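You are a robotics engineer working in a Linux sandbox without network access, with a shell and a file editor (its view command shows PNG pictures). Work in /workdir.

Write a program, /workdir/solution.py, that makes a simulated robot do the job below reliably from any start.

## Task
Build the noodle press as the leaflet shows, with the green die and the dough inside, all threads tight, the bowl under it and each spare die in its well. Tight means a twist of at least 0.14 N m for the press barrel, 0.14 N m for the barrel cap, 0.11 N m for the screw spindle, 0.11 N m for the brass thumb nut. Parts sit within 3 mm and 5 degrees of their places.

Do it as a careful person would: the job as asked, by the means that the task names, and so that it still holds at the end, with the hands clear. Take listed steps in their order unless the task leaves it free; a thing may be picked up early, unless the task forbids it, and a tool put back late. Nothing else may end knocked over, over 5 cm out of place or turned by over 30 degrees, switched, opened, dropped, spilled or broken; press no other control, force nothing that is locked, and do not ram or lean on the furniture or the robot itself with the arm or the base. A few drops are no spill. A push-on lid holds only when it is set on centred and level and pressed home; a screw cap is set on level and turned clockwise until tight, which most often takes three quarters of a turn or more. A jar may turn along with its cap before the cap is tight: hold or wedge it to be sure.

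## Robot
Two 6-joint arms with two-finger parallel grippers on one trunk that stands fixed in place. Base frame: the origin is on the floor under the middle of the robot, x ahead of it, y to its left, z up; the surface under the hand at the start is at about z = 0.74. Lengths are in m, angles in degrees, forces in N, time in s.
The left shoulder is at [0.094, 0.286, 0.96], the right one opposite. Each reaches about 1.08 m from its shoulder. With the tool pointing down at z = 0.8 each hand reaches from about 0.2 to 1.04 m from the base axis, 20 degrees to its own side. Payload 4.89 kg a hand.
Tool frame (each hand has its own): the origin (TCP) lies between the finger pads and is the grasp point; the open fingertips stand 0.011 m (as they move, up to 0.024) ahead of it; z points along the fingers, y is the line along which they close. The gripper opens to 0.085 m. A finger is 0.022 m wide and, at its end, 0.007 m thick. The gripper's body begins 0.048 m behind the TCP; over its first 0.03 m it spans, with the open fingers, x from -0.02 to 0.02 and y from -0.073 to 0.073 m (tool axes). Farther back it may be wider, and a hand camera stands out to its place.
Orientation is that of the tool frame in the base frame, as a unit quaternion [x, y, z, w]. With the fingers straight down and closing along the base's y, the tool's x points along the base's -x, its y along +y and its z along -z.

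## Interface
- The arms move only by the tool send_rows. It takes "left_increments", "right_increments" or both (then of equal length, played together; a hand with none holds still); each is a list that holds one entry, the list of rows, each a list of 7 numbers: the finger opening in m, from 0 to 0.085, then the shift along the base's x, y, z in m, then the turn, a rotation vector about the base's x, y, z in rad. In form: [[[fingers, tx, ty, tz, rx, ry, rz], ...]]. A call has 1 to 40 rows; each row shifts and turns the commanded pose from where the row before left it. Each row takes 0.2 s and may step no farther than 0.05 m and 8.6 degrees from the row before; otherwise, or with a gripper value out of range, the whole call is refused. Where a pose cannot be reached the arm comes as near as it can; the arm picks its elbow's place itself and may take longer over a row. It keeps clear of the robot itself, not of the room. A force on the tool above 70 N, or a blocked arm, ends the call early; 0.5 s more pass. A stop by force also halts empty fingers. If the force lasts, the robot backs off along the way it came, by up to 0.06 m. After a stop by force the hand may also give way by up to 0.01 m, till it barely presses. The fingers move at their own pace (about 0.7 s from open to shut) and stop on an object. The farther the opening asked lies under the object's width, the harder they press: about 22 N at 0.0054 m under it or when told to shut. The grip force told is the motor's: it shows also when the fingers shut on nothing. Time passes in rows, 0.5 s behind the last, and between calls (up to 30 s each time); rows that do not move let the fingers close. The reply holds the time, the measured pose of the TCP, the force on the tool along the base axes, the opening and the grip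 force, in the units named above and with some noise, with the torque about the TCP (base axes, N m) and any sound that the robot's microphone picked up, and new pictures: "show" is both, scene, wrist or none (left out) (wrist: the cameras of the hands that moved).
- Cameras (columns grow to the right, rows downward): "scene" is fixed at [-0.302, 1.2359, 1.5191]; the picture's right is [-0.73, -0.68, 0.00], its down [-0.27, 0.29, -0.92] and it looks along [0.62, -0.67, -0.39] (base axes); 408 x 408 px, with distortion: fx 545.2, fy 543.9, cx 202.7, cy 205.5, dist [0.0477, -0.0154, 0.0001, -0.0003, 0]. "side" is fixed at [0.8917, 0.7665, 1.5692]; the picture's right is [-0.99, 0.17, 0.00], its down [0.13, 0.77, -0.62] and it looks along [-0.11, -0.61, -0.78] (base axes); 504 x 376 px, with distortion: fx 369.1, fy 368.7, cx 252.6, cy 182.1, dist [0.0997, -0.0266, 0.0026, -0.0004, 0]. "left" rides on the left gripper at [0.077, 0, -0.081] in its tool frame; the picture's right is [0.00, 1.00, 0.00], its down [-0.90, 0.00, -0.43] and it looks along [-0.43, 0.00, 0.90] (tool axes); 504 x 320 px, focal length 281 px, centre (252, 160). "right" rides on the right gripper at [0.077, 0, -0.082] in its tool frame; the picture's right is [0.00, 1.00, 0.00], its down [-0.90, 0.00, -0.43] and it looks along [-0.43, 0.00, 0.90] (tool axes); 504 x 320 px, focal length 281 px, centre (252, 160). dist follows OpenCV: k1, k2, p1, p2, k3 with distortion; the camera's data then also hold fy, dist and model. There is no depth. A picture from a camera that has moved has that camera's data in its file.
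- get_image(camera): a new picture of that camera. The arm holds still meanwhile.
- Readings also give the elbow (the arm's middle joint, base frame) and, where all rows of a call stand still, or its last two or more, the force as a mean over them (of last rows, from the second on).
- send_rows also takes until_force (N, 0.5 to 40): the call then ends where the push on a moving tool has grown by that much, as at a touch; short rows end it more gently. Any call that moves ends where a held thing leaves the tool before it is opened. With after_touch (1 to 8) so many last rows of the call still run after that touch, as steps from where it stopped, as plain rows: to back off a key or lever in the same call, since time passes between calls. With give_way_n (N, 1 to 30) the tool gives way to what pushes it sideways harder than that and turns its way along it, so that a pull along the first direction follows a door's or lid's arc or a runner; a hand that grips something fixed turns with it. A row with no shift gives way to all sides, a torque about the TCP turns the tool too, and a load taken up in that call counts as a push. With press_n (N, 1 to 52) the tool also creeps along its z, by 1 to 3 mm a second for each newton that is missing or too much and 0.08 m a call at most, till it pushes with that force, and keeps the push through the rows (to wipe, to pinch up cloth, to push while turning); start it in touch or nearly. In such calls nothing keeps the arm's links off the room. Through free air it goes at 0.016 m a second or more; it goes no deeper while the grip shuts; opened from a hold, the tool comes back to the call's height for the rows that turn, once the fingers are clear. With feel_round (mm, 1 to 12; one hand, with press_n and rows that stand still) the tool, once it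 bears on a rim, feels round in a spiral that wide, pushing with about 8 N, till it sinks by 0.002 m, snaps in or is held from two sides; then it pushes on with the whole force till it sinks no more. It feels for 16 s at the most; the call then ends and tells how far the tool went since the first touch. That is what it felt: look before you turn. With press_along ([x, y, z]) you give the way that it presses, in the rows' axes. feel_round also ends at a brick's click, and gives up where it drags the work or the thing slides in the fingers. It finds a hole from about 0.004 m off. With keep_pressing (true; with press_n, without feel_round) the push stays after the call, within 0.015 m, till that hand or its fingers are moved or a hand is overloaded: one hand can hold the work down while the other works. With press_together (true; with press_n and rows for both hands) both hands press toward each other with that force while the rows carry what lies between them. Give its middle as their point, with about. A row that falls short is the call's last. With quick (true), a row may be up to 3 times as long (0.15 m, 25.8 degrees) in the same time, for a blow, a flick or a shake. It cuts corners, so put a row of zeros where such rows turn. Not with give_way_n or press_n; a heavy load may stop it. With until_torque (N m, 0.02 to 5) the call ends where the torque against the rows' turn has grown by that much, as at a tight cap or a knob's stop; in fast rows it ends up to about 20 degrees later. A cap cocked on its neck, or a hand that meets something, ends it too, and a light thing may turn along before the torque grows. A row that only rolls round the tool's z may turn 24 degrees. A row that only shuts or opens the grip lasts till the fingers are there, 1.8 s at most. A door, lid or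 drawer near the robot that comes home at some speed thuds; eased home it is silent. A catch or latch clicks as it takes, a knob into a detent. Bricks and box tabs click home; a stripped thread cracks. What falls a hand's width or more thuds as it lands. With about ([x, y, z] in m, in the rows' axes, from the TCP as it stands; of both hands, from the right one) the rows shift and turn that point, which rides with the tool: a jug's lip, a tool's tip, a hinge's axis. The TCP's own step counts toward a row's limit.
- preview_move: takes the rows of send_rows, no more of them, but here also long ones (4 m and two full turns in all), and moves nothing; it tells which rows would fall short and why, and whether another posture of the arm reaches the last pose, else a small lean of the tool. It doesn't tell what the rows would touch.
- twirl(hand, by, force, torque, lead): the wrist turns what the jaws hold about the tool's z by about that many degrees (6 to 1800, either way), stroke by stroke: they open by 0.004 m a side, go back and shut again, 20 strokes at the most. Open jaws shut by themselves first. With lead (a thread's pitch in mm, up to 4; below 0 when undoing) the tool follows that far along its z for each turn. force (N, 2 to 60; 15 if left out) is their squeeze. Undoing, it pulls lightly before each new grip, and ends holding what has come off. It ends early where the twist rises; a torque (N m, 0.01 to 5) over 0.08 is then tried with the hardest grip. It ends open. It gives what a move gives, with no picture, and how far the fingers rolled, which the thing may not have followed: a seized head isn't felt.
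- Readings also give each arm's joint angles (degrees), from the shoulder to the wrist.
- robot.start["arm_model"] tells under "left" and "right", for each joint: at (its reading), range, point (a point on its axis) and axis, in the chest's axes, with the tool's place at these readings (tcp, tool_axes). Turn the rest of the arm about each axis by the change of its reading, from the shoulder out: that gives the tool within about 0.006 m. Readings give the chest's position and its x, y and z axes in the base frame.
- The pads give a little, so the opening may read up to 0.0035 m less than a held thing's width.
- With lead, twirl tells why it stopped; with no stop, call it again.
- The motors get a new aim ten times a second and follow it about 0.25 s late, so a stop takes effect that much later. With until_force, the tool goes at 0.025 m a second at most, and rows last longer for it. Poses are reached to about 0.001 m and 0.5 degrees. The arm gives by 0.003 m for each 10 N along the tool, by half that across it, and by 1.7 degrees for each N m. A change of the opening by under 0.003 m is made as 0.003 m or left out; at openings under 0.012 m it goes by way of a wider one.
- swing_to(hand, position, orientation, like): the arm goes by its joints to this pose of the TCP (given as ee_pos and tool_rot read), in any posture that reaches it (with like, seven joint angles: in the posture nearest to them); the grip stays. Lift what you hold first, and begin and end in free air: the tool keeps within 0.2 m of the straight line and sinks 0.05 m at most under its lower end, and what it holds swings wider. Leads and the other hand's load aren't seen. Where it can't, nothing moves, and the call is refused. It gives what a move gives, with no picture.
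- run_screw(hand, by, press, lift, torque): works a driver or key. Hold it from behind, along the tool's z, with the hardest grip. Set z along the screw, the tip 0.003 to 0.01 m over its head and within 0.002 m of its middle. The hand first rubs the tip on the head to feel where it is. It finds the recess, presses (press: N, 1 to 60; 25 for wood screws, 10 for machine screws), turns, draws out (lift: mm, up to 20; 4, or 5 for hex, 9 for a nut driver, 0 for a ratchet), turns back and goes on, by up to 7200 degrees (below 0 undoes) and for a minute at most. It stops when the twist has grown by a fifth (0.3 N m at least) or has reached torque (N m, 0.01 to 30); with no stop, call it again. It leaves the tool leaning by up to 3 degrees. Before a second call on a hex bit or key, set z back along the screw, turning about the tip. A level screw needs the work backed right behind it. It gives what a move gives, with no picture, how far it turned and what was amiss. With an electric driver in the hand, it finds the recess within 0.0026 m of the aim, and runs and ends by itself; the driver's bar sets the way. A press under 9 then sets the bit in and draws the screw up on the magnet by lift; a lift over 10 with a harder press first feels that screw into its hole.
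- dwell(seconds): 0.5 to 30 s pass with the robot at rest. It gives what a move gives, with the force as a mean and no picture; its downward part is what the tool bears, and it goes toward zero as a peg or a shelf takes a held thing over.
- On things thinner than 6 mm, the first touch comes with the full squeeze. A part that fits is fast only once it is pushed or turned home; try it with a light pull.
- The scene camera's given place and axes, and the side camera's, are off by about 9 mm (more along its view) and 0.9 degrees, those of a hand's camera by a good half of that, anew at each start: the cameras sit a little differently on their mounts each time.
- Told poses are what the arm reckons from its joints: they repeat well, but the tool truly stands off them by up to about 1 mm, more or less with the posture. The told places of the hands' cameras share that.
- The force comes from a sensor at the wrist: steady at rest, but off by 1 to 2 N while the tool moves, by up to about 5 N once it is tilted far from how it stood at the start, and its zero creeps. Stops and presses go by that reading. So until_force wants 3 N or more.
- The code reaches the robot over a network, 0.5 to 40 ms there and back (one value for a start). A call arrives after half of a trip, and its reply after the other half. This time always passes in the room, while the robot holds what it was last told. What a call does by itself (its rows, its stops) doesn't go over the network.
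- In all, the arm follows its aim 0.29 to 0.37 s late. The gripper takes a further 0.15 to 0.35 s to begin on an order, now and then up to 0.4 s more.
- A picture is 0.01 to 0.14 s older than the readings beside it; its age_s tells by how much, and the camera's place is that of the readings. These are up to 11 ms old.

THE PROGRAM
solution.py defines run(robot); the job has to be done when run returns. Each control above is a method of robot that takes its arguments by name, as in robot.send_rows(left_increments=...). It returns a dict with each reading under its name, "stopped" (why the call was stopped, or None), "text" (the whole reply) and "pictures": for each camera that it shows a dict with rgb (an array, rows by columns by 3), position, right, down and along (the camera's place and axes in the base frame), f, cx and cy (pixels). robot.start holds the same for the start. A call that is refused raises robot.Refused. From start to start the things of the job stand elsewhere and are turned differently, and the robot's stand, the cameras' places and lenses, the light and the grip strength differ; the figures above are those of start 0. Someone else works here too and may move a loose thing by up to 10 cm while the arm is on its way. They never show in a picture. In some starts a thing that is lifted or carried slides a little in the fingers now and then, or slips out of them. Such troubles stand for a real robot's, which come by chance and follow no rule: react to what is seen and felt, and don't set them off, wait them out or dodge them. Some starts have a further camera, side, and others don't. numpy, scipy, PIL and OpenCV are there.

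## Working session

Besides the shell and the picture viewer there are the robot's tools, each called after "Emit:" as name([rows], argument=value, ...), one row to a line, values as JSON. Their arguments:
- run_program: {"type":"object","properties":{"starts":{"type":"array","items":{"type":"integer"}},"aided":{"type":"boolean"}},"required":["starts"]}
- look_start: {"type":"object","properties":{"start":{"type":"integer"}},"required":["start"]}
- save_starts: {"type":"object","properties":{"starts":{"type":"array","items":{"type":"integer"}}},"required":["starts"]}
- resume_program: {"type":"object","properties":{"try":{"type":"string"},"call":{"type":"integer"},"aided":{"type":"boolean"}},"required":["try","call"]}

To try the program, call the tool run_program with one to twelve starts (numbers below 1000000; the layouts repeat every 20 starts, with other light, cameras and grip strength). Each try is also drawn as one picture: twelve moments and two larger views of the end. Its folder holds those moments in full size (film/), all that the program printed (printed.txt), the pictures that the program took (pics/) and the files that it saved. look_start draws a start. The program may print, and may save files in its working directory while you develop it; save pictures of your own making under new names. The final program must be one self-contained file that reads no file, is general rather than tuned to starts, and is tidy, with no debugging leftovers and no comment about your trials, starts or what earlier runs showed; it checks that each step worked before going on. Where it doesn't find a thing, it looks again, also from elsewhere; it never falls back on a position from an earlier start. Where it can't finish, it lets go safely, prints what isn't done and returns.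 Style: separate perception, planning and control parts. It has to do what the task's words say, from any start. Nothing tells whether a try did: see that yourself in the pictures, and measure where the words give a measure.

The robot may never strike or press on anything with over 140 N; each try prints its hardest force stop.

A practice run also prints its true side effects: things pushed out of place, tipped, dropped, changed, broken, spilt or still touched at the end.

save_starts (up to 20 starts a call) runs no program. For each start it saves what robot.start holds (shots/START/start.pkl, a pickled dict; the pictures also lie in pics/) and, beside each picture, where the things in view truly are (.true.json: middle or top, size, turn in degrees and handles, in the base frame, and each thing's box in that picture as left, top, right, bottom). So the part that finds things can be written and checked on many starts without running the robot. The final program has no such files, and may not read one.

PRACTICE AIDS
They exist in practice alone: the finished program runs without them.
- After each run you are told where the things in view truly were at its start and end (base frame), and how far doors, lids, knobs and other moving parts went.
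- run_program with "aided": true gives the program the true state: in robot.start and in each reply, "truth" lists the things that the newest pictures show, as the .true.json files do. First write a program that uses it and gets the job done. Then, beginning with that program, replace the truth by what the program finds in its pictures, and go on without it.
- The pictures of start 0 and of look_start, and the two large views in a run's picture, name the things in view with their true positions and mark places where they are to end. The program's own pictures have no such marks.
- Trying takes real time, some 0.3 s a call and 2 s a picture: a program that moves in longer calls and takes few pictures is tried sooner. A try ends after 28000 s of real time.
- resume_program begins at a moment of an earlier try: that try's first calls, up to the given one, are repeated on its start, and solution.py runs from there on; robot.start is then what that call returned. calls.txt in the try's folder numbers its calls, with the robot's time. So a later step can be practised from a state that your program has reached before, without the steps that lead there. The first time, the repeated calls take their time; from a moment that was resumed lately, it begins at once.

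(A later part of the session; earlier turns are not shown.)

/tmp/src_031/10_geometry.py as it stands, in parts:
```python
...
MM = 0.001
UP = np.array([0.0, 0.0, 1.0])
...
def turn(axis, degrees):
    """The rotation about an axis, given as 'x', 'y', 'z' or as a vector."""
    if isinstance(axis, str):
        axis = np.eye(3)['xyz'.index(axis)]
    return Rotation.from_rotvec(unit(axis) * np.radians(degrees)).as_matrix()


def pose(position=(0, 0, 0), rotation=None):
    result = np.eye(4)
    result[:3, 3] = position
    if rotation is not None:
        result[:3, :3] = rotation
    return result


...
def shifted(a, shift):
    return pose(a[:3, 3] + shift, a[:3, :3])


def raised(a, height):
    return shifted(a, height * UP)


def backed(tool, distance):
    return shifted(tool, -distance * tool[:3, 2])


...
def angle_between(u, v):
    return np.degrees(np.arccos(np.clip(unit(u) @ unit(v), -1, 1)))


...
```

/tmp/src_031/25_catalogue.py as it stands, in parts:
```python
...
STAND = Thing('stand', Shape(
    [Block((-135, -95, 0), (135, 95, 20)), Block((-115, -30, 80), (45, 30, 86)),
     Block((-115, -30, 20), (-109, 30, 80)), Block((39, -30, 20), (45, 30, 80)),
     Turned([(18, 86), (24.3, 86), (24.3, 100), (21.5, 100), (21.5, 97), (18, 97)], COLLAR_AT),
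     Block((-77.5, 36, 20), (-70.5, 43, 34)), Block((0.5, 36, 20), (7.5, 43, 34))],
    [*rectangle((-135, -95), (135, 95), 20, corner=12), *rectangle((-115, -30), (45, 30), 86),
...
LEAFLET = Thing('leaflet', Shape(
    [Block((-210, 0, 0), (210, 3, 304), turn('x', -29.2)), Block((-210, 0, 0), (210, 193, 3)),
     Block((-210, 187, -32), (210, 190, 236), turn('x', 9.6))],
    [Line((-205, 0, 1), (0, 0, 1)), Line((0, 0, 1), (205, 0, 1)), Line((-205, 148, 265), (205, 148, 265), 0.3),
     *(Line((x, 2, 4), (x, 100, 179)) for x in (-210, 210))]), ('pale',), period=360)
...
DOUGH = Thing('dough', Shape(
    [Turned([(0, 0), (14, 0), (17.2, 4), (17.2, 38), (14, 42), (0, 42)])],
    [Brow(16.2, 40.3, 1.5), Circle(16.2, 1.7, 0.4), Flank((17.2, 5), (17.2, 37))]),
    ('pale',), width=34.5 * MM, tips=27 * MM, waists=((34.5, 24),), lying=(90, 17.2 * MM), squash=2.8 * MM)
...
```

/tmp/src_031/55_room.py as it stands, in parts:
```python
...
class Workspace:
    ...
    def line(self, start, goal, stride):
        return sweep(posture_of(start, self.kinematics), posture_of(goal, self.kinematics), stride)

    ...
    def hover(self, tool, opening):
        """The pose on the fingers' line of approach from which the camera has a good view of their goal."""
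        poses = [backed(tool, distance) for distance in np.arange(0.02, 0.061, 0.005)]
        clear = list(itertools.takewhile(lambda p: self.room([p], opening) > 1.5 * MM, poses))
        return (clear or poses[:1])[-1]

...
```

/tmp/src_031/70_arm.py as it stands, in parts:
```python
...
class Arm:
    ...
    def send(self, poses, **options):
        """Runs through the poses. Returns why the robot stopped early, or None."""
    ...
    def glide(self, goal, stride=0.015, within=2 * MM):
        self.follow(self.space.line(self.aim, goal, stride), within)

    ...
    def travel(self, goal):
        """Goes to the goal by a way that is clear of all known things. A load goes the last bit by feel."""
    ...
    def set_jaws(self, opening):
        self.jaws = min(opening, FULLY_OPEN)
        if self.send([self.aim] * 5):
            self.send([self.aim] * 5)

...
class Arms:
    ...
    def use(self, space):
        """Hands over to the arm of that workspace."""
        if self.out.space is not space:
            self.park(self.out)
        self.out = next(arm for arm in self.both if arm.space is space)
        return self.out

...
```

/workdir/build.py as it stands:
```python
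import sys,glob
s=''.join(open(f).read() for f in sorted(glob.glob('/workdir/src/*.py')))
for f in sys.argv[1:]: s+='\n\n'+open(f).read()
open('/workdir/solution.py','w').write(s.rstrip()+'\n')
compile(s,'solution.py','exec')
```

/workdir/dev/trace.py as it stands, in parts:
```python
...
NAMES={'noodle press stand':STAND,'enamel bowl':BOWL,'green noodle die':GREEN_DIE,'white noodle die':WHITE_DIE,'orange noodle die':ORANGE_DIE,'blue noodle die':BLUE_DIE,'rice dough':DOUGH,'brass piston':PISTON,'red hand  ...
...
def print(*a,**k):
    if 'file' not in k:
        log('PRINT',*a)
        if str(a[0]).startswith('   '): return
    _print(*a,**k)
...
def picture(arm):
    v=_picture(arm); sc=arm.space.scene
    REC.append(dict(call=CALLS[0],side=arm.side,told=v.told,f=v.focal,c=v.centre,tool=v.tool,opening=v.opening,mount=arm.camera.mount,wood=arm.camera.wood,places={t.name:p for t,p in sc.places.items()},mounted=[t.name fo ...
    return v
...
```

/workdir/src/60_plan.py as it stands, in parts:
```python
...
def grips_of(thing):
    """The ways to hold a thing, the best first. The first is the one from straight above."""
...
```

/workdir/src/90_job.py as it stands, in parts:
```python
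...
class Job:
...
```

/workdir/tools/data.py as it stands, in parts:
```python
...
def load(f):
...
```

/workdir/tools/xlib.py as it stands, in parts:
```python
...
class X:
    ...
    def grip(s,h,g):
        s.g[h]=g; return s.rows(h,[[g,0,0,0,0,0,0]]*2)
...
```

```bash
cd /workdir && cat > dev/e16.py <<'E'

# dev: least grip force that holds the dough (aided)
def experiment(robot):
    job=Job(robot); sc,fi=job.scene,job.fitter
    def enter(t):
        th=NAMES[t['name']]; c=np.array(t['centre']); R=turn('z',t['yaw'])@turn('y',t['tilt'])
        if th is LEAFLET: sc.places[th]=pose([*c[:2],.74],turn('z',t['yaw']))@pose([0,-.0965,0])
        else: sc.places[th]=pose(c-R[:,2]*th.height/2,R)
    for t in robot.start['truth']: enter(t)
    waist=int(sc.places[STAND][0,3]*1e3)%2; out=[]
    job.arms.use(job.arms.both[0].space)
    for k,ask in enumerate([33.3,33.0,33.6,33.9]*8):
        picks=list(fi.planner.picks(DOUGH,sc.places[DOUGH],grips_of(DOUGH)[1:4] if waist else grips_of(DOUGH)[:4]))
        pick=min(picks,key=lambda p:p.cost+p.grip.cost); arm=job.arms.use(pick.space); arm.jaws=pick.grip.ajar
        if k==0:
            arm.travel(arm.space.hover(pick.tool(sc.places[DOUGH]),arm.jaws)); arm.picture(); enter(TRUTH[DOUGH])
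        tool=pick.tool(sc.places[DOUGH]); arm.glide(backed(tool,.025)); arm.glide(tool,.005,1*MM)
        arm.set_jaws((ask+3.3)*MM); arm.jaws=ask*MM; st=arm.send([arm.aim]*5)
        if st: arm.send([arm.aim]*5)
        f=[arm.squeeze]
        for _ in range(4): arm.send([arm.aim]); f.append(arm.squeeze)
        op=arm.opening; base=arm.aim.copy(); top=raised(base,.012); sp=arm.space
        way=sp.line(base,top,.005)+sp.line(top,raised(base,.07),.03)+sp.line(raised(base,.07),top,.03)+sp.line(top,shifted(top,[-.0,0,.06]),.03)
        s2=arm.send(sp.line(base,top,.005)); arm.picture(); z1=TRUTH[DOUGH]['centre'][2]-.761-(arm.pose[2,3]-base[2,3]); z2=None
        if z1>-.002:
            for _ in range(2):
                s2=s2 or arm.send(sp.line(arm.aim,raised(base,.05),.03)+sp.line(raised(base,.05),top,.03))
            arm.picture(); z2=TRUTH[DOUGH]['centre'][2]-.761-(arm.pose[2,3]-base[2,3])
        if z2 is not None: arm.send(sp.line(arm.aim,raised(base,-min(z2,0)+.0005),.004))
        arm.set_jaws(pick.grip.ajar); arm.glide(backed(arm.aim,.02)); arm.picture(); enter(TRUTH[DOUGH])
        out.append((ask,op*1e3,np.mean(f),bool(st),bool(s2),z1,z2))
        if TRUTH[DOUGH]['tilt']>10: break
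    pickle.dump(out,open('dough.pkl','wb')); print('lean %.0f'%angle_between(pick.grip.tool[:3,2],-UP),len(out))
E
python3 build.py dev/trace.py dev/restore.py dev/e16.py
```

```text
(no output)
```

Emit:
run_program(starts=[171,172,175,174], aided=true)

```text
start 171: the program ran to its end; ended at 628 s after 473 calls; force stops 0; side effects: none; picture: runs/034_start171/film.png
truly, at the start (base frame, m): noodle press stand middle [0.695, -0.109, 0.79], turned -85.0 degrees; enamel bowl middle [0.473, 0.265, 0.762], turned 155.0 degrees; green noodle die middle [0.478, -0.471, 0.746], turned 135.0 degrees; white noodle die middle [0.464, -0.218, 0.746], turned -58.0 degrees; orange noodle die middle [0.773, -0.296, 0.746], turned -108.0 degrees; blue noodle die middle [0.672, -0.336, 0.746], turned 110.0 degrees; rice dough middle [0.597, 0.249, 0.761], turned -99.0 degrees; brass piston middle [0.544, -0.014, 0.754], turned 66.0 degrees; red hand wheel middle [0.622, -0.477, 0.746], turned -163.0 degrees; press barrel middle [0.846, 0.167, 0.767], turned 100.0 degrees; barrel cap middle [0.484, 0.084, 0.754], turned 72.0 degrees; screw spindle middle [0.546, -0.167, 0.752], turned -46.0 degrees; brass thumb nut middle [0.433, -0.075, 0.749], turned -84.0 degrees; spindle holder middle [0.535, -0.34, 0.755], turned -90.0 degrees; green saucer middle [0.67, 0.2, 0.743], turned -90.0 degrees
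truly, at the end (base frame, m): noodle press stand middle [0.695, -0.109, 0.79], turned -85.0 degrees; enamel bowl middle [0.473, 0.265, 0.762], turned 155.0 degrees; green noodle die middle [0.478, -0.471, 0.746], turned 135.0 degrees; white noodle die middle [0.464, -0.218, 0.746], turned -58.0 degrees; orange noodle die middle [0.773, -0.296, 0.746], turned -108.0 degrees; blue noodle die middle [0.672, -0.336, 0.746], turned 110.0 degrees; rice dough middle [0.602, 0.267, 0.761], turned -97.0 degrees; brass piston middle [0.544, -0.014, 0.754], turned 66.0 degrees; red hand wheel middle [0.622, -0.477, 0.746], turned -163.0 degrees; press barrel middle [0.846, 0.167, 0.767], turned 100.0 degrees; barrel cap middle [0.484, 0.084, 0.754], turned 72.0 degrees; screw spindle middle [0.546, -0.167, 0.752], turned -46.0 degrees; brass thumb nut middle [0.433, -0.075, 0.749], turned -84.0 degrees; green saucer middle [0.67, 0.2, 0.743], turned -90.0 degrees; spindle holder middle [0.535, -0.34, 0.755], turned -90.0 degrees
lean 15 32
calls 473 s 443

start 172: the program ran to its end; ended at 569 s after 442 calls; force stops 0; side effects: none; picture: runs/034_start172/film.png
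truly, at the start (base frame, m): noodle press stand middle [0.719, -0.091, 0.79], turned -86.0 degrees; enamel bowl middle [0.469, -0.015, 0.762], turned -14.0 degrees; green noodle die middle [0.473, -0.126, 0.746], turned -25.0 degrees; white noodle die middle [0.793, -0.47, 0.746], turned -147.0 degrees; orange noodle die middle [0.766, -0.279, 0.746], turned 135.0 degrees; blue noodle die middle [0.56, -0.392, 0.746], turned 155.0 degrees; rice dough middle [0.615, 0.325, 0.761], turned -109.0 degrees; brass piston middle [0.605, 0.135, 0.754], turned -3.0 degrees; red hand wheel middle [0.43, -0.389, 0.746], turned 134.0 degrees; press barrel middle [0.894, 0.124, 0.767], turned -129.0 degrees; barrel cap middle [0.491, 0.166, 0.754], turned -28.0 degrees; screw spindle middle [0.414, -0.242, 0.752], turned -161.0 degrees; brass thumb nut middle [0.698, 0.114, 0.749], turned 45.0 degrees; spindle holder middle [0.585, -0.29, 0.755], turned -90.0 degrees; green saucer middle [0.72, 0.25, 0.743], turned -90.0 degrees; leaflet middle [0.996, -0.201, 0.873], turned -84.0 degrees
truly, at the end (base frame, m): noodle press stand middle [0.719, -0.091, 0.79], turned -86.0 degrees; enamel bowl middle [0.469, -0.015, 0.762], turned -14.0 degrees; green noodle die middle [0.473, -0.126, 0.746], turned -25.0 degrees; white noodle die middle [0.793, -0.47, 0.746], turned -147.0 degrees; orange noodle die middle [0.766, -0.279, 0.746], turned 135.0 degrees; blue noodle die middle [0.56, -0.392, 0.746], turned 155.0 degrees; rice dough middle [0.616, 0.324, 0.761], turned -120.0 degrees; brass piston middle [0.605, 0.135, 0.754], turned -3.0 degrees; red hand wheel middle [0.43, -0.389, 0.746], turned 134.0 degrees; press barrel middle [0.894, 0.124, 0.767], turned -129.0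 degrees; barrel cap middle [0.491, 0.166, 0.754], turned -28.0 degrees; screw spindle middle [0.414, -0.242, 0.752], turned -161.0 degrees; brass thumb nut middle [0.698, 0.114, 0.749], turned 45.0 degrees; green saucer middle [0.72, 0.25, 0.743], turned -90.0 degrees
lean 15 32
calls 442 s 393

start 175: the program ran to its end; ended at 707 s after 535 calls; force stops 0; side effects: none; picture: runs/034_start175/film.png
truly, at the start (base frame, m): noodle press stand middle [0.81, 0.012, 0.79], turned 90.0 degrees; enamel bowl middle [0.664, 0.235, 0.762], turned -93.0 degrees; green noodle die middle [0.822, -0.376, 0.746], turned 149.0 degrees; white noodle die middle [0.503, 0.008, 0.746], turned 170.0 degrees; orange noodle die middle [0.767, -0.249, 0.746], turned 82.0 degrees; blue noodle die middle [0.6, -0.145, 0.746], turned 164.0 degrees; rice dough middle [0.704, 0.381, 0.761], turned 151.0 degrees; brass piston middle [0.633, 0.042, 0.754], turned 74.0 degrees; red hand wheel middle [0.609, -0.448, 0.746], turned 151.0 degrees; press barrel middle [0.884, 0.202, 0.767], turned -160.0 degrees; barrel cap middle [0.547, 0.205, 0.754], turned 156.0 degrees; screw spindle middle [0.677, -0.052, 0.752], turned -6.0 degrees; brass thumb nut middle [0.565, 0.002, 0.749], turned -50.0 degrees; spindle holder middle [0.635, -0.24, 0.755], turned -90.0 degrees; green saucer middle [0.77, 0.3, 0.743], turned -90.0 degrees
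truly, at the end (base frame, m): noodle press stand middle [0.81, 0.012, 0.79], turned 90.0 degrees; enamel bowl middle [0.664, 0.235, 0.762], turned -93.0 degrees; green noodle die middle [0.822, -0.376, 0.746], turned 149.0 degrees; white noodle die middle [0.503, 0.008, 0.746], turned 170.0 degrees; orange noodle die middle [0.767, -0.249, 0.746], turned 82.0 degrees; blue noodle die middle [0.6, -0.145, 0.746], turned 164.0 degrees; rice dough middle [0.705, 0.367, 0.761], turned 130.0 degrees; brass piston middle [0.633, 0.042, 0.754], turned 74.0 degrees; red hand wheel middle [0.609, -0.448, 0.746], turned 151.0 degrees; press barrel middle [0.884, 0.202, 0.767], turned -160.0 degrees; barrel cap middle [0.547, 0.205, 0.754], turned 156.0 degrees; screw spindle middle [0.677, -0.052, 0.752], turned -6.0 degrees; brass thumb nut middle [0.565, 0.002, 0.749], turned -50.0 degrees; green saucer middle [0.77, 0.3, 0.743], turned -90.0 degrees
lean 0 32
calls 535 s 535

start 174: the program ran to its end; ended at 564 s after 440 calls; force stops 0; side effects: none; picture: runs/034_start174/film.png
truly, at the start (base frame, m): noodle press stand middle [0.77, -0.12, 0.79], turned -90.0 degrees; enamel bowl middle [0.506, 0.086, 0.762], turned -66.0 degrees; green noodle die middle [0.508, -0.348, 0.746], turned -104.0 degrees; white noodle die middle [0.736, -0.355, 0.746], turned 104.0 degrees; orange noodle die middle [0.806, -0.338, 0.746], turned 36.0 degrees; blue noodle die middle [0.554, -0.217, 0.746], turned -126.0 degrees; rice dough middle [0.865, 0.236, 0.761], turned -170.0 degrees; brass piston middle [1.011, 0.115, 0.754], turned -61.0 degrees; red hand wheel middle [0.675, -0.504, 0.746], turned -175.0 degrees; press barrel middle [0.758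, 0.359, 0.767], turned -74.0 degrees; barrel cap middle [0.733, 0.082, 0.754], turned -30.0 degrees; screw spindle middle [0.572, -0.138, 0.752], turned -73.0 degrees; brass thumb nut middle [0.629, -0.228, 0.749], turned -17.0 degrees; spindle holder middle [0.635, -0.34, 0.755], turned -90.0 degrees; green saucer middle [0.77, 0.2, 0.743], turned -90.0 degrees; leaflet middle [1.019, -0.355, 0.873], turned -96.0 degrees
truly, at the end (base frame, m): noodle press stand middle [0.77, -0.12, 0.79], turned -90.0 degrees; enamel bowl middle [0.506, 0.086, 0.762], turned -66.0 degrees; green noodle die middle [0.508, -0.348, 0.746], turned -104.0 degrees; white noodle die middle [0.736, -0.355, 0.746], turned 104.0 degrees; orange noodle die middle [0.806, -0.338, 0.746], turned 36.0 degrees; blue noodle die middle [0.554, -0.217, 0.746], turned -126.0 degrees; rice dough middle [0.864, 0.234, 0.761], turned -169.0 degrees; brass piston middle [1.011, 0.115, 0.754], turned -61.0 degrees; red hand wheel middle [0.675, -0.504, 0.746], turned -175.0 degrees; press barrel middle [0.758, 0.359, 0.767], turned -74.0 degrees; barrel cap middle [0.733, 0.082, 0.754], turned -30.0 degrees; screw spindle middle [0.572, -0.138, 0.752], turned -73.0 degrees; brass thumb nut middle [0.629, -0.228, 0.749], turned -17.0 degrees; green saucer middle [0.77, 0.2, 0.743], turned -90.0 degrees
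lean 0 32
calls 440 s 382
```

```bash
cd /workdir && cat > /tmp/h.py <<'E'
import glob,pickle,numpy as np,collections,sys
A=[]
for f in sorted(glob.glob(f'/workdir/runs/{sys.argv[1]}*/dough.pkl')):
    out=pickle.load(open(f,'rb')); A+=out
    print(f[-13:-10],' '.join(f"{F:.2f}{'L'*l}{'x' if z2 is None else '!' if z2<-.002 else ''}" for a,op,F,l,s2,z1,z2 in out))
for ask in (33.0,33.3,33.6,33.9):
    a=np.array([(x[1],x[2],x[3],x[6] is not None and x[6]>-.002) for x in A if x[0]==ask],float)
    print(ask,len(a),'open',np.percentile(a[:,0],[0,50,100]).round(1),'force',np.percentile(a[:,1],[0,10,50,90,100]).round(2),'L',a[:,2].sum(),'held',a[:,3].mean().round(2))
E
python3 /tmp/h.py 034
```

```text
171 0.66 0.34L 0.06x 0.04x 0.46 0.54 0.66 0.04x 0.28 0.14x 0.04x 0.04x 0.04x 0.64 0.06x 0.06x 0.08x 0.58 0.04x 0.08x 0.46 0.54 0.82 0.26x 0.04x 0.74 0.12x 0.02x 0.10x 0.42 0.02x 0.08x
172 0.62! 0.22L 0.08x 0.04x 0.04x 0.06x 0.14x 0.16x 0.10x 0.12x 0.08x 0.02x 0.04x 0.06x 0.06x 0.06x 0.04x 0.04x 0.08x 0.24x 0.02x 0.42 0.08x 0.06x 0.10x 0.34 0.06x 0.04x 0.04x 0.52 0.04x 0.06x
174 0.94 1.46 0.48 0.68 0.88 0.02Lx 0.06x 0.04x 0.06x 0.02x 0.06x 0.04x 0.04x 0.08x 0.04x 0.06x 0.08x 0.06x 0.02x 0.02x 0.04x 0.08x 0.04x 0.02x 0.06x 0.10x 0.08x 0.02x 0.06x 0.08x 0.06x 0.06x
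175 0.56 0.70L 0.74 0.30 0.50 1.46 0.56 0.62 0.74 0.74 0.42 0.18x 0.68 0.38L 0.32 0.12x 0.36 0.56 0.52 0.08x 0.48 0.78 0.30! 0.42 0.60 0.50 0.70 0.04x 0.44 0.52 0.68 0.56
33.0 32 open [31.5 33.1 33.9] force [0.02 0.06 0.4  0.74 1.46] L 5.0 held 0.62
33.3 32 open [33.1 33.6 33.9] force [0.02 0.04 0.1  0.68 0.94] L 0.0 held 0.44
33.6 32 open [33.5 33.7 34.5] force [0.02 0.04 0.08 0.68 0.82] L 0.0 held 0.31
33.9 32 open [33.5 33.9 34.5] force [0.02 0.02 0.06 0.41 0.68] L 0.0 held 0.16
```

```bash
cd /workdir && wc -l src/*.py && cat build.py
```

```text
    14 src/00_header.py
   107 src/10_geometry.py
   171 src/20_shapes.py
   139 src/25_catalogue.py
   152 src/30_view.py
   219 src/35_fit.py
   172 src/40_search.py
    58 src/50_kinematics.py
   164 src/55_room.py
   240 src/60_plan.py
    63 src/65_leaflet.py
   193 src/70_arm.py
   210 src/75_lookout.py
   176 src/80_fitter.py
   130 src/85_fitting.py
    64 src/90_job.py
  2272 total
import sys,glob
s=''.join(open(f).read() for f in sorted(glob.glob('/workdir/src/*.py')))
for f in sys.argv[1:]: s+='\n\n'+open(f).read()
open('/workdir/solution.py','w').write(s.rstrip()+'\n')
compile(s,'solution.py','exec')
```

```bash
cd /workdir && cat src/00_header.py src/10_geometry.py src/20_shapes.py src/25_catalogue.py
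```

```text
"""Builds the noodle press in the order of its leaflet.

The file has five parts: models (geometry, shapes, the catalogue of things), perception, planning, control,
and the job, which strings them together and checks every step.
"""
import contextlib
import itertools
from dataclasses import dataclass
from functools import cached_property, lru_cache

import cv2
import numpy as np
from scipy.spatial.transform import Rotation

# ----------------------------------------------------------------------------
# Geometry: poses are 4 x 4 matrices, lengths are metres
# ----------------------------------------------------------------------------
MM = 0.001
UP = np.array([0.0, 0.0, 1.0])
TOOL_DOWN = np.diag([-1.0, 1.0, -1.0])


def unit(v):
    v = np.asarray(v, float)
    return v / np.maximum(np.linalg.norm(v, axis=-1, keepdims=True), 1e-12)


def turn(axis, degrees):
    """The rotation about an axis, given as 'x', 'y', 'z' or as a vector."""
    if isinstance(axis, str):
        axis = np.eye(3)['xyz'.index(axis)]
    return Rotation.from_rotvec(unit(axis) * np.radians(degrees)).as_matrix()


def pose(position=(0, 0, 0), rotation=None):
    result = np.eye(4)
    result[:3, 3] = position
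    if rotation is not None:
        result[:3, :3] = rotation
    return result


def twist(step):
    """The pose for a shift and a rotation vector."""
    return pose(step[:3], Rotation.from_rotvec(step[3:]).as_matrix())


def inverse(a):
    return pose(-a[:3, :3].T @ a[:3, 3], a[:3, :3].T)


def apply(a, points):
    return np.asarray(points) @ a[:3, :3].T + a[:3, 3]


def shifted(a, shift):
    return pose(a[:3, 3] + shift, a[:3, :3])


def raised(a, height):
    return shifted(a, height * UP)


def backed(tool, distance):
    return shifted(tool, -distance * tool[:3, 2])


def rotation_between(a, b):
    """The rotation vector, in base axes, that turns pose a into pose b."""
    return Rotation.from_matrix(b[:3, :3] @ a[:3, :3].T).as_rotvec()


def angle_between(u, v):
    return np.degrees(np.arccos(np.clip(unit(u) @ unit(v), -1, 1)))


def is_tilted(a):
    """Whether a pose's z is well off the vertical, either way up."""
    return 10 < angle_between(a[:3, 2], UP) < 170


def bearing(v):
    return np.degrees(np.arctan2(v[1], v[0]))


def heading(degrees):
    return turn('z', degrees)[:, 0]


def wrap(degrees, period=360.0):
    return (degrees + period / 2) % period - period / 2


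def level_distance(a, b):
    return float(np.linalg.norm(a[:2, 3] - b[:2, 3]))


def separation(a, b):
    """How far apart two poses are, with a degree counted as a millimetre."""
    return max(np.linalg.norm(a[:3, 3] - b[:3, 3]), np.degrees(np.linalg.norm(rotation_between(a, b))) * MM)


def lattice(*ranges):
    return np.stack(np.meshgrid(*ranges, indexing='ij'), axis=-1).reshape(-1, len(ranges))


def steps(reach, step):
    """Evenly spaced values from -reach to reach, with zero among them."""
    count = int(np.ceil(reach / step - 1e-6))
    return np.linspace(-reach, reach, 2 * count + 1)


def turned_about(a, point, rotation):
    return pose(point + rotation @ (a[:3, 3] - point), rotation @ a[:3, :3])


def tool_axes(yaw, lean=0.0):
    """Fingers down, the camera looking toward the bearing yaw, the fingertips leaning that way by lean."""
    return turn('z', yaw) @ turn('y', -lean) @ TOOL_DOWN


# ----------------------------------------------------------------------------
# Shapes: solids and their visible edges, given in millimetres
# ----------------------------------------------------------------------------
def ray_span(starts, end, low, high):
    """The fractions of the way from each start to end at which a ray enters and leaves a box."""
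    way = np.where(np.abs(end - starts) < 1e-9, 1e-9, end - starts)
    near, far = (low - starts) / way, (high - starts) / way
    enter = np.maximum(np.minimum(near, far).max(axis=1), 1.5 * MM / np.linalg.norm(way, axis=1))
    return enter, np.minimum(np.maximum(near, far).min(axis=1), 1.0)


class Turned:
    """A solid of revolution about an upright axis; its profile is a polygon of (radius, height)."""
    CELL = 0.25 * MM
    BORDER = 80

    def __init__(self, profile, at=(0, 0)):
        self.profile = np.array(profile, float) * MM
        self.at = np.array([*at, 0.0]) * MM
        radius, top = self.profile.max(axis=0)
        self.low = self.at + [-radius, -radius, self.profile[:, 1].min()]
        self.high = self.at + [radius, radius, top]
        cells = np.round(self.profile / self.CELL).astype(np.int32) + [0, self.BORDER]
        section = np.zeros(cells.max(0)[::-1] + self.BORDER, np.uint8)
        cv2.fillPoly(section, [cells], 1)
        outside, inside = (cv2.distanceTransform(mask, cv2.DIST_L2, 5) for mask in (1 - section, section))
        self.field = (outside - inside) * self.CELL

    def distance(self, points):
        points = points - self.at
        column = np.hypot(points[..., 0], points[..., 1]) / self.CELL
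        row = points[..., 2] / self.CELL + self.BORDER
        near_column = np.minimum(np.round(column), self.field.shape[1] - 1).astype(int)
        near_row = np.clip(np.round(row), 0, self.field.shape[0] - 1).astype(int)
        beyond = np.maximum(np.hypot(column - near_column, row - near_row) - 1, 0)
        return self.field[near_row, near_column] + beyond * self.CELL

    def hides(self, points, eye):
        enter, leave = ray_span(points, eye, self.low, self.high)
        hidden = enter < leave
        if hidden.any():
            fractions = np.linspace(enter[hidden], leave[hidden], 40)[..., None]
            hidden[hidden] = (self.distance(points[hidden] + fractions * (eye - points[hidden])) < 0).any(axis=0)
        return hidden

    def hulls(self):
        """Point sets whose convex hulls together cover the solid's outline."""
        circle = np.array([heading(a) for a in range(0, 360, 15)])
        rings = [self.at + radius * circle + height * UP for radius, height in self.profile]
        pairs = zip(rings, rings[1:], self.profile[:, 1], self.profile[1:, 1])
        return [np.vstack([lower, upper]) for lower, upper, z0, z1 in pairs if z1 > z0]


class Block:
    """A box between two corners, in a frame that may be turned."""

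    def __init__(self, low, high, rotation=None):
        self.low, self.high = np.array(low, float) * MM, np.array(high, float) * MM
        self.rotation = np.eye(3) if rotation is None else rotation

    def distance(self, points):
        beyond = np.abs(points @ self.rotation - (self.low + self.high) / 2) - (self.high - self.low) / 2
        return np.linalg.norm(np.maximum(beyond, 0), axis=-1) + np.minimum(beyond.max(axis=-1), 0)

    def hides(self, points, eye):
        enter, leave = ray_span(points @ self.rotation, eye @ self.rotation, self.low, self.high)
        return enter < leave

    def hulls(self):
        return [np.array(list(itertools.product(*zip(self.low, self.high)))) @ self.rotation.T]


class Circle:
    """A level circular edge."""

    def __init__(self, radius, height, weight=1.0, at=(0, 0)):
        self.weight = weight
        angles = np.linspace(0, 2 * np.pi, int(np.clip(radius * 3.5, 28, 110)), endpoint=False)
        outward = np.c_[np.cos(angles), np.sin(angles), np.zeros_like(angles)]
        self.points = (outward * radius + [*at, height]) * MM
        self.tangents = np.cross(UP, outward)

    def sample(self, eye):
        return self.points, self.tangents


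class Brow(Circle):
    """A rounded rim, which shows an edge only on its far side."""

    def sample(self, eye):
        far = self.points[:, :2] @ unit(eye[:2]) < 0
        return self.points[far], self.tangents[far]


class Line:
    """A straight edge."""

    def __init__(self, start, end, weight=1.0):
        self.weight = weight
        start, end = np.array(start, float), np.array(end, float)
        count = int(np.clip(np.linalg.norm(end - start) / 1.8, 5, 36))
        self.points = (start + np.outer((np.arange(count) + 0.7) / (count + 0.4), end - start)) * MM
        self.tangents = np.tile(unit(end - start), (count, 1))

    def sample(self, eye):
        return self.points, self.tangents


class Flank:
    """The two outlines of a cylinder or cone about z, between two (radius, height) pairs."""

    def __init__(self, lower, upper, weight=1.0):
        self.weight = weight
        self.lower, self.upper = np.array(lower, float) * MM, np.array(upper, float) * MM
        count = int(np.clip((upper[1] - lower[1]) / 1.6, 4, 30))
        self.stations = self.lower + np.outer((np.arange(count) + 0.5) / count, self.upper - self.lower)

    def sample(self, eye):
        slope = (self.upper[0] - self.lower[0]) / (self.upper[1] - self.lower[1])
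        cosine = (self.lower[0] + slope * (eye[2] - self.lower[1])) / max(np.hypot(eye[0], eye[1]), 1e-6)
        if abs(cosine) > 0.9:
            return np.zeros((0, 3)), np.zeros((0, 3))
        points, tangents = [], []
        for side in (-1, 1):
            outward = heading(bearing(eye) + side * np.degrees(np.arccos(cosine)))
            points.append(np.outer(self.stations[:, 0], outward) + np.outer(self.stations[:, 1], UP))
            tangents.append(np.tile(unit(slope * outward + UP), (len(self.stations), 1)))
        return np.vstack(points), np.vstack(tangents)


def rectangle(low, high, height, weight=1.0, corner=0.0):
    """The four edges of a level rectangle, without its rounded corners."""
    (x0, y0), (x1, y1) = low, high
    return ([Line((x0 + corner, y, height), (x1 - corner, y, height), weight) for y in (y0, y1)]
            + [Line((x, y0 + corner, height), (x, y1 - corner, height), weight) for x in (x0, x1)])


class Shape:
    """Solids, which take up room and hide what lies behind them, and the edges that show in a picture."""

    def __init__(self, solids, edges=()):
        self.solids, self.edges = solids, edges
        self.hulls = [hull for solid in solids for hull in solid.hulls()]
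        self.corners = np.vstack(self.hulls)
        self.middle = (self.corners.min(0) + self.corners.max(0)) / 2
        self.radius = np.linalg.norm(self.corners - self.middle, axis=1).max()

    @cached_property
    def filling(self):
        """A lattice of points inside the solids."""
        low, high = self.corners.min(0), self.corners.max(0)
        spacing = max(1.5 * MM, self.radius / 28)
        points = lattice(*(np.arange(a + 0.5 * MM, b, spacing) for a, b in zip(low, high)))
        return points[self.distance(points) < 0]

    def distance(self, points):
        return np.min([solid.distance(points) for solid in self.solids], axis=0)

    def hides(self, points, eye):
        return np.any([solid.hides(points, eye) for solid in self.solids], axis=0)

    def visible_edges(self, eye):
        """Points, tangents and weights of the edges as seen from eye, all in the shape's frame."""
        samples = [edge.sample(eye) for edge in self.edges]
        points, tangents = (np.vstack(column) for column in zip(*samples))
        weights = np.concatenate([np.full(len(s[0]), edge.weight) for s, edge in zip(samples, self.edges)])
        seen = ~self.hides(points + 0.4 * MM * UP, eye)
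        seen[~seen] = ~self.hides(points[~seen] + 0.7 * MM * unit(points[~seen] * [1, 1, 0]), eye)
        return points[seen], tangents[seen], weights[seen]


# ----------------------------------------------------------------------------
# The catalogue: the things on the table, each in a frame with its foot at z = 0
# ----------------------------------------------------------------------------
@dataclass(eq=False)
class Thing:
    name: str
    shape: Shape
    colours: tuple
    period: float = 0.0     # the turn about z that brings it onto itself; 0 for a round thing
    width: float = 0.0      # between the fingers
    tips: float = 0.0       # height of the fingertips' ends when it is held from above
    waists: tuple = ()      # the width and the height, in millimetres, of each band that the fingers can take
    lying: tuple = ()       # tilt of its axis and height of its origin when it lies on its side
    flips: bool = False     # whether it can also rest upside down, and differs then
    squash: float = 0.0     # how far the fingers may press into a soft thing
    mark: Shape = None      # the part that shows its colours, where that is not the whole

    def __post_init__(self):
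        self.mark = self.mark or self.shape

    @property
    def height(self):
        return self.shape.corners[:, 2].max()

    @property
    def postures(self):
        return ('upright',) + ('lying',) * bool(self.lying) + ('flipped',) * self.flips

    def middle(self, place):
        return apply(place, self.shape.middle)


def die(name, colour):
    shape = Shape([Turned([(0, 0), (21, 0), (21, 11), (20, 12), (0, 12)])],
                  [Circle(20.6, 11.4), Circle(20.7, 0.6, 0.4), Flank((21, 1), (21, 11))])
    return Thing(name, shape, (colour,), width=42 * MM, tips=6 * MM, waists=((42, 9),), lying=(90, 21 * MM))


def spoke_edges(angle):
    return [Line(turn('z', angle) @ [15, side, 9.5], turn('z', angle) @ [35, side, 9.5], 0.6) for side in (-3.6, 3.6)]


COLLAR_AT = (-35, 0)
HOLDER_FLOOR = 5 * MM
WELLS_AT = {'orange die': (98, 0), 'blue die': (98, 60), 'white die': (98, -60)}

STAND = Thing('stand', Shape(
    [Block((-135, -95, 0), (135, 95, 20)), Block((-115, -30, 80), (45, 30, 86)),
     Block((-115, -30, 20), (-109, 30, 80)), Block((39, -30, 20), (45, 30, 80)),
     Turned([(18, 86), (24.3, 86), (24.3, 100), (21.5, 100), (21.5, 97), (18, 97)], COLLAR_AT),
     Block((-77.5, 36, 20), (-70.5, 43, 34)), Block((0.5, 36, 20), (7.5, 43, 34))],
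    [*rectangle((-135, -95), (135, 95), 20, corner=12), *rectangle((-115, -30), (45, 30), 86),
     Circle(24.3, 100, at=COLLAR_AT), Circle(18, 97, 0.5, COLLAR_AT),
     *(Circle(22, 20, 0.7, at) for at in WELLS_AT.values())]), ('brown', 'red', 'orange'), period=360)
LEAFLET = Thing('leaflet', Shape(
    [Block((-210, 0, 0), (210, 3, 304), turn('x', -29.2)), Block((-210, 0, 0), (210, 193, 3)),
     Block((-210, 187, -32), (210, 190, 236), turn('x', 9.6))],
    [Line((-205, 0, 1), (0, 0, 1)), Line((0, 0, 1), (205, 0, 1)), Line((-205, 148, 265), (205, 148, 265), 0.3),
     *(Line((x, 2, 4), (x, 100, 179)) for x in (-210, 210))]), ('pale',), period=360)
HOLDER = Thing('spindle holder', Shape(
    [Block((-35, -35, 0), (35, 35, 30))],
    [*rectangle((-35, -35), (35, 35), 30, 0.5, corner=6), Circle(6.8, 30, 2.0)]), ('dark',), period=90,
    mark=Shape([Turned([(0, 28), (6.5, 28), (6.5, 30), (0, 30)])]))
SAUCER = Thing('saucer', Shape([Turned([(0, 0), (37.5, 0), (37.5, 6), (0, 6)])], [Circle(37.5, 4)]), ('mint',))

GREEN_DIE, ORANGE_DIE = die('green die', 'green'), die('orange die', 'orange')
BLUE_DIE, WHITE_DIE = die('blue die', 'blue'), die('white die', 'pale')
BOWL = Thing('bowl', Shape(
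    [Turned([(0, 0), (47.6, 0), (55.5, 43), (54, 44), (52.6, 43), (45.5, 3), (0, 3)])],
    [Circle(55.5, 42.4), Circle(52.7, 43), Circle(47.6, 0.6, 0.3), Flank((48.5, 3), (54.5, 39), 0.5)]),
    ('pale',), width=4 * MM)
BARREL = Thing('barrel', Shape(
    [Turned([(26, 0), (29.8, 0), (29.8, 24), (21.8, 24), (21.8, 92), (18.7, 92), (18.7, 20), (26, 20)])],
    [Circle(29.2, 0), Circle(29.3, 24), Circle(26.2, 0, 0.5), Circle(18.6, 91.6), Circle(21.7, 91.7),
     Flank((29.8, 1), (29.8, 23)), Flank((21.8, 26), (21.8, 90), 1.5)]),
    ('pale',), width=44 * MM, tips=62 * MM, waists=((44, 50),), lying=(96.8, 32.4 * MM), flips=True)
DOUGH = Thing('dough', Shape(
    [Turned([(0, 0), (14, 0), (17.2, 4), (17.2, 38), (14, 42), (0, 42)])],
    [Brow(16.2, 40.3, 1.5), Circle(16.2, 1.7, 0.4), Flank((17.2, 5), (17.2, 37))]),
    ('pale',), width=34.5 * MM, tips=27 * MM, waists=((34.5, 24),), lying=(90, 17.2 * MM), squash=2.8 * MM)
PISTON = Thing('piston', Shape(
    [Turned([(0, 0), (18.4, 0), (18.4, 12), (7, 12), (7, 28), (0, 28)])],
    [Circle(18.3, 11.7), Circle(6.6, 27.7), Circle(18.3, 0.4, 0.4), Flank((18.3, 1), (18.3, 11)),
     Flank((7, 13), (7, 27))]),
    ('brass',), width=14 * MM, tips=17 * MM, waists=((14, 23), (36.8, 7)), lying=(90, 18.4 * MM))
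CAP = Thing('cap', Shape(
    [Turned([(24, 0), (28.8, 0), (28.8, 18), (12.1, 18), (12.1, 28), (7.8, 28), (6, 26), (6, 14), (24, 14)])],
    [Circle(28.4, 17.9), Circle(12.1, 27.9), Circle(6, 26.5), Circle(28.5, 0.3, 0.3), Circle(24, 0, 0.5),
     Flank((28.7, 1), (28.7, 17)), Flank((12.1, 19), (12.1, 27), 0.5)]),
    ('pale',), width=57.5 * MM, tips=4 * MM, waists=((57.5, 12),), lying=(90, 28.8 * MM), flips=True)
SPINDLE = Thing('spindle', Shape(
    [Turned([(0, 0), (5.4, 0), (5.4, 54), (13.8, 54), (13.8, 66.5), (6.5, 66.5), (6.5, 78), (3.8, 78), (3.8, 92),
             (0, 92)])],
    [Circle(13.2, 54.2), Circle(13.2, 66.4), Circle(4.5, 0.3), Circle(2.5, 91.6, 0.5), Flank((5.2, 3), (5.2, 52)),
     Flank((13.6, 55), (13.6, 65.5), 2.0), Flank((3.8, 80), (3.8, 90))]),
    ('pale',), width=27.5 * MM, tips=53 * MM, waists=((27.5, 60),), lying=(82, 5.5 * MM))
WHEEL = Thing('wheel', Shape(
    [Turned([(36.5, 0), (45, 0), (45, 9), (43, 12), (38.5, 12), (36.5, 9)]),
     Turned([(0, 0), (13.2, 0), (13.2, 12), (0, 12)]),
     Block((-37, -3.5, 2), (37, 3.5, 9.5)), Block((-3.5, -37, 2), (3.5, 37, 9.5))],
    [Circle(45, 8.5, 0.6), Circle(13.2, 11.8), *rectangle((-5.8, -5.8), (5.8, 5.8), 11.8, 2.0),
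     *(edge for angle in range(0, 360, 90) for edge in spoke_edges(angle))]),
    ('red',), period=90, width=32.5 * MM, tips=2 * MM)
NUT = Thing('thumb nut', Shape(
    [Turned([(0, 0), (8.2, 0), (8.2, 6), (12.9, 6), (12.9, 17), (12, 18), (0, 18)])],
    [Circle(12.3, 17.5), Circle(12.7, 6, 0.6), Circle(8.2, 0, 0.3), Flank((12.8, 7), (12.8, 17))]),
    ('brass',), width=25.5 * MM, tips=7 * MM, waists=((25.5, 13),), lying=(90, 12.9 * MM), flips=True)

SPARE_DIES = (ORANGE_DIE, BLUE_DIE, WHITE_DIE)
LIE_AT_FIRST = (BARREL, SPINDLE)
LOOSE_THINGS = (BOWL, WHEEL, SAUCER, BARREL, CAP, GREEN_DIE, *SPARE_DIES, DOUGH, SPINDLE, PISTON, NUT, HOLDER)

FULLY_OPEN = 0.085
CAMERA_AT = np.array([0.077, 0.0, -0.081])
CAMERA_ALONG = unit([-0.43, 0.0, 0.90])


def fingertip_reach(opening):
    """How far the fingertips stand ahead of the TCP: the fingers swing on links as they close."""
    return float(np.sqrt(0.057 ** 2 - (opening / 2 - 0.0053) ** 2) - 0.0325)


def finger_pieces(opening):
    """A finger's pad, its back and its links: half their width along x and their outline in y and z, in millimetres."""
    half, tip = opening / 2 / MM, fingertip_reach(opening) / MM
    knuckle = (62 + half * 0.2, -64 - half * 0.5)
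    return [(11, [(half, tip), (half + 7, tip), (half + 7, tip - 38), (half, tip - 38)]),
            (8, [(half + 7, tip - 2), (half + 13, tip - 9), (half + 14, tip - 38), (half + 7, tip - 38)]),
            (19, [(half + 2, tip - 39), (half + 28, tip - 42), (half + 28, tip - 54), (half + 2, tip - 52)]),
            (19, [(half + 2, tip - 45), (half + 14, tip - 45), (20, -84), (6, -84)]),
            (14, [(half + 18, tip - 50), (half + 30, tip - 45), knuckle, (knuckle[0] - 12, knuckle[1] - 8)])]


def finger_hulls(opening):
    """Convex pieces of both fingers in the tool frame, as corner points."""
    return [np.array([(x, side * y, z) for x in (-depth, depth) for y, z in outline]) * MM
            for side in (-1, 1) for depth, outline in finger_pieces(opening)]
```

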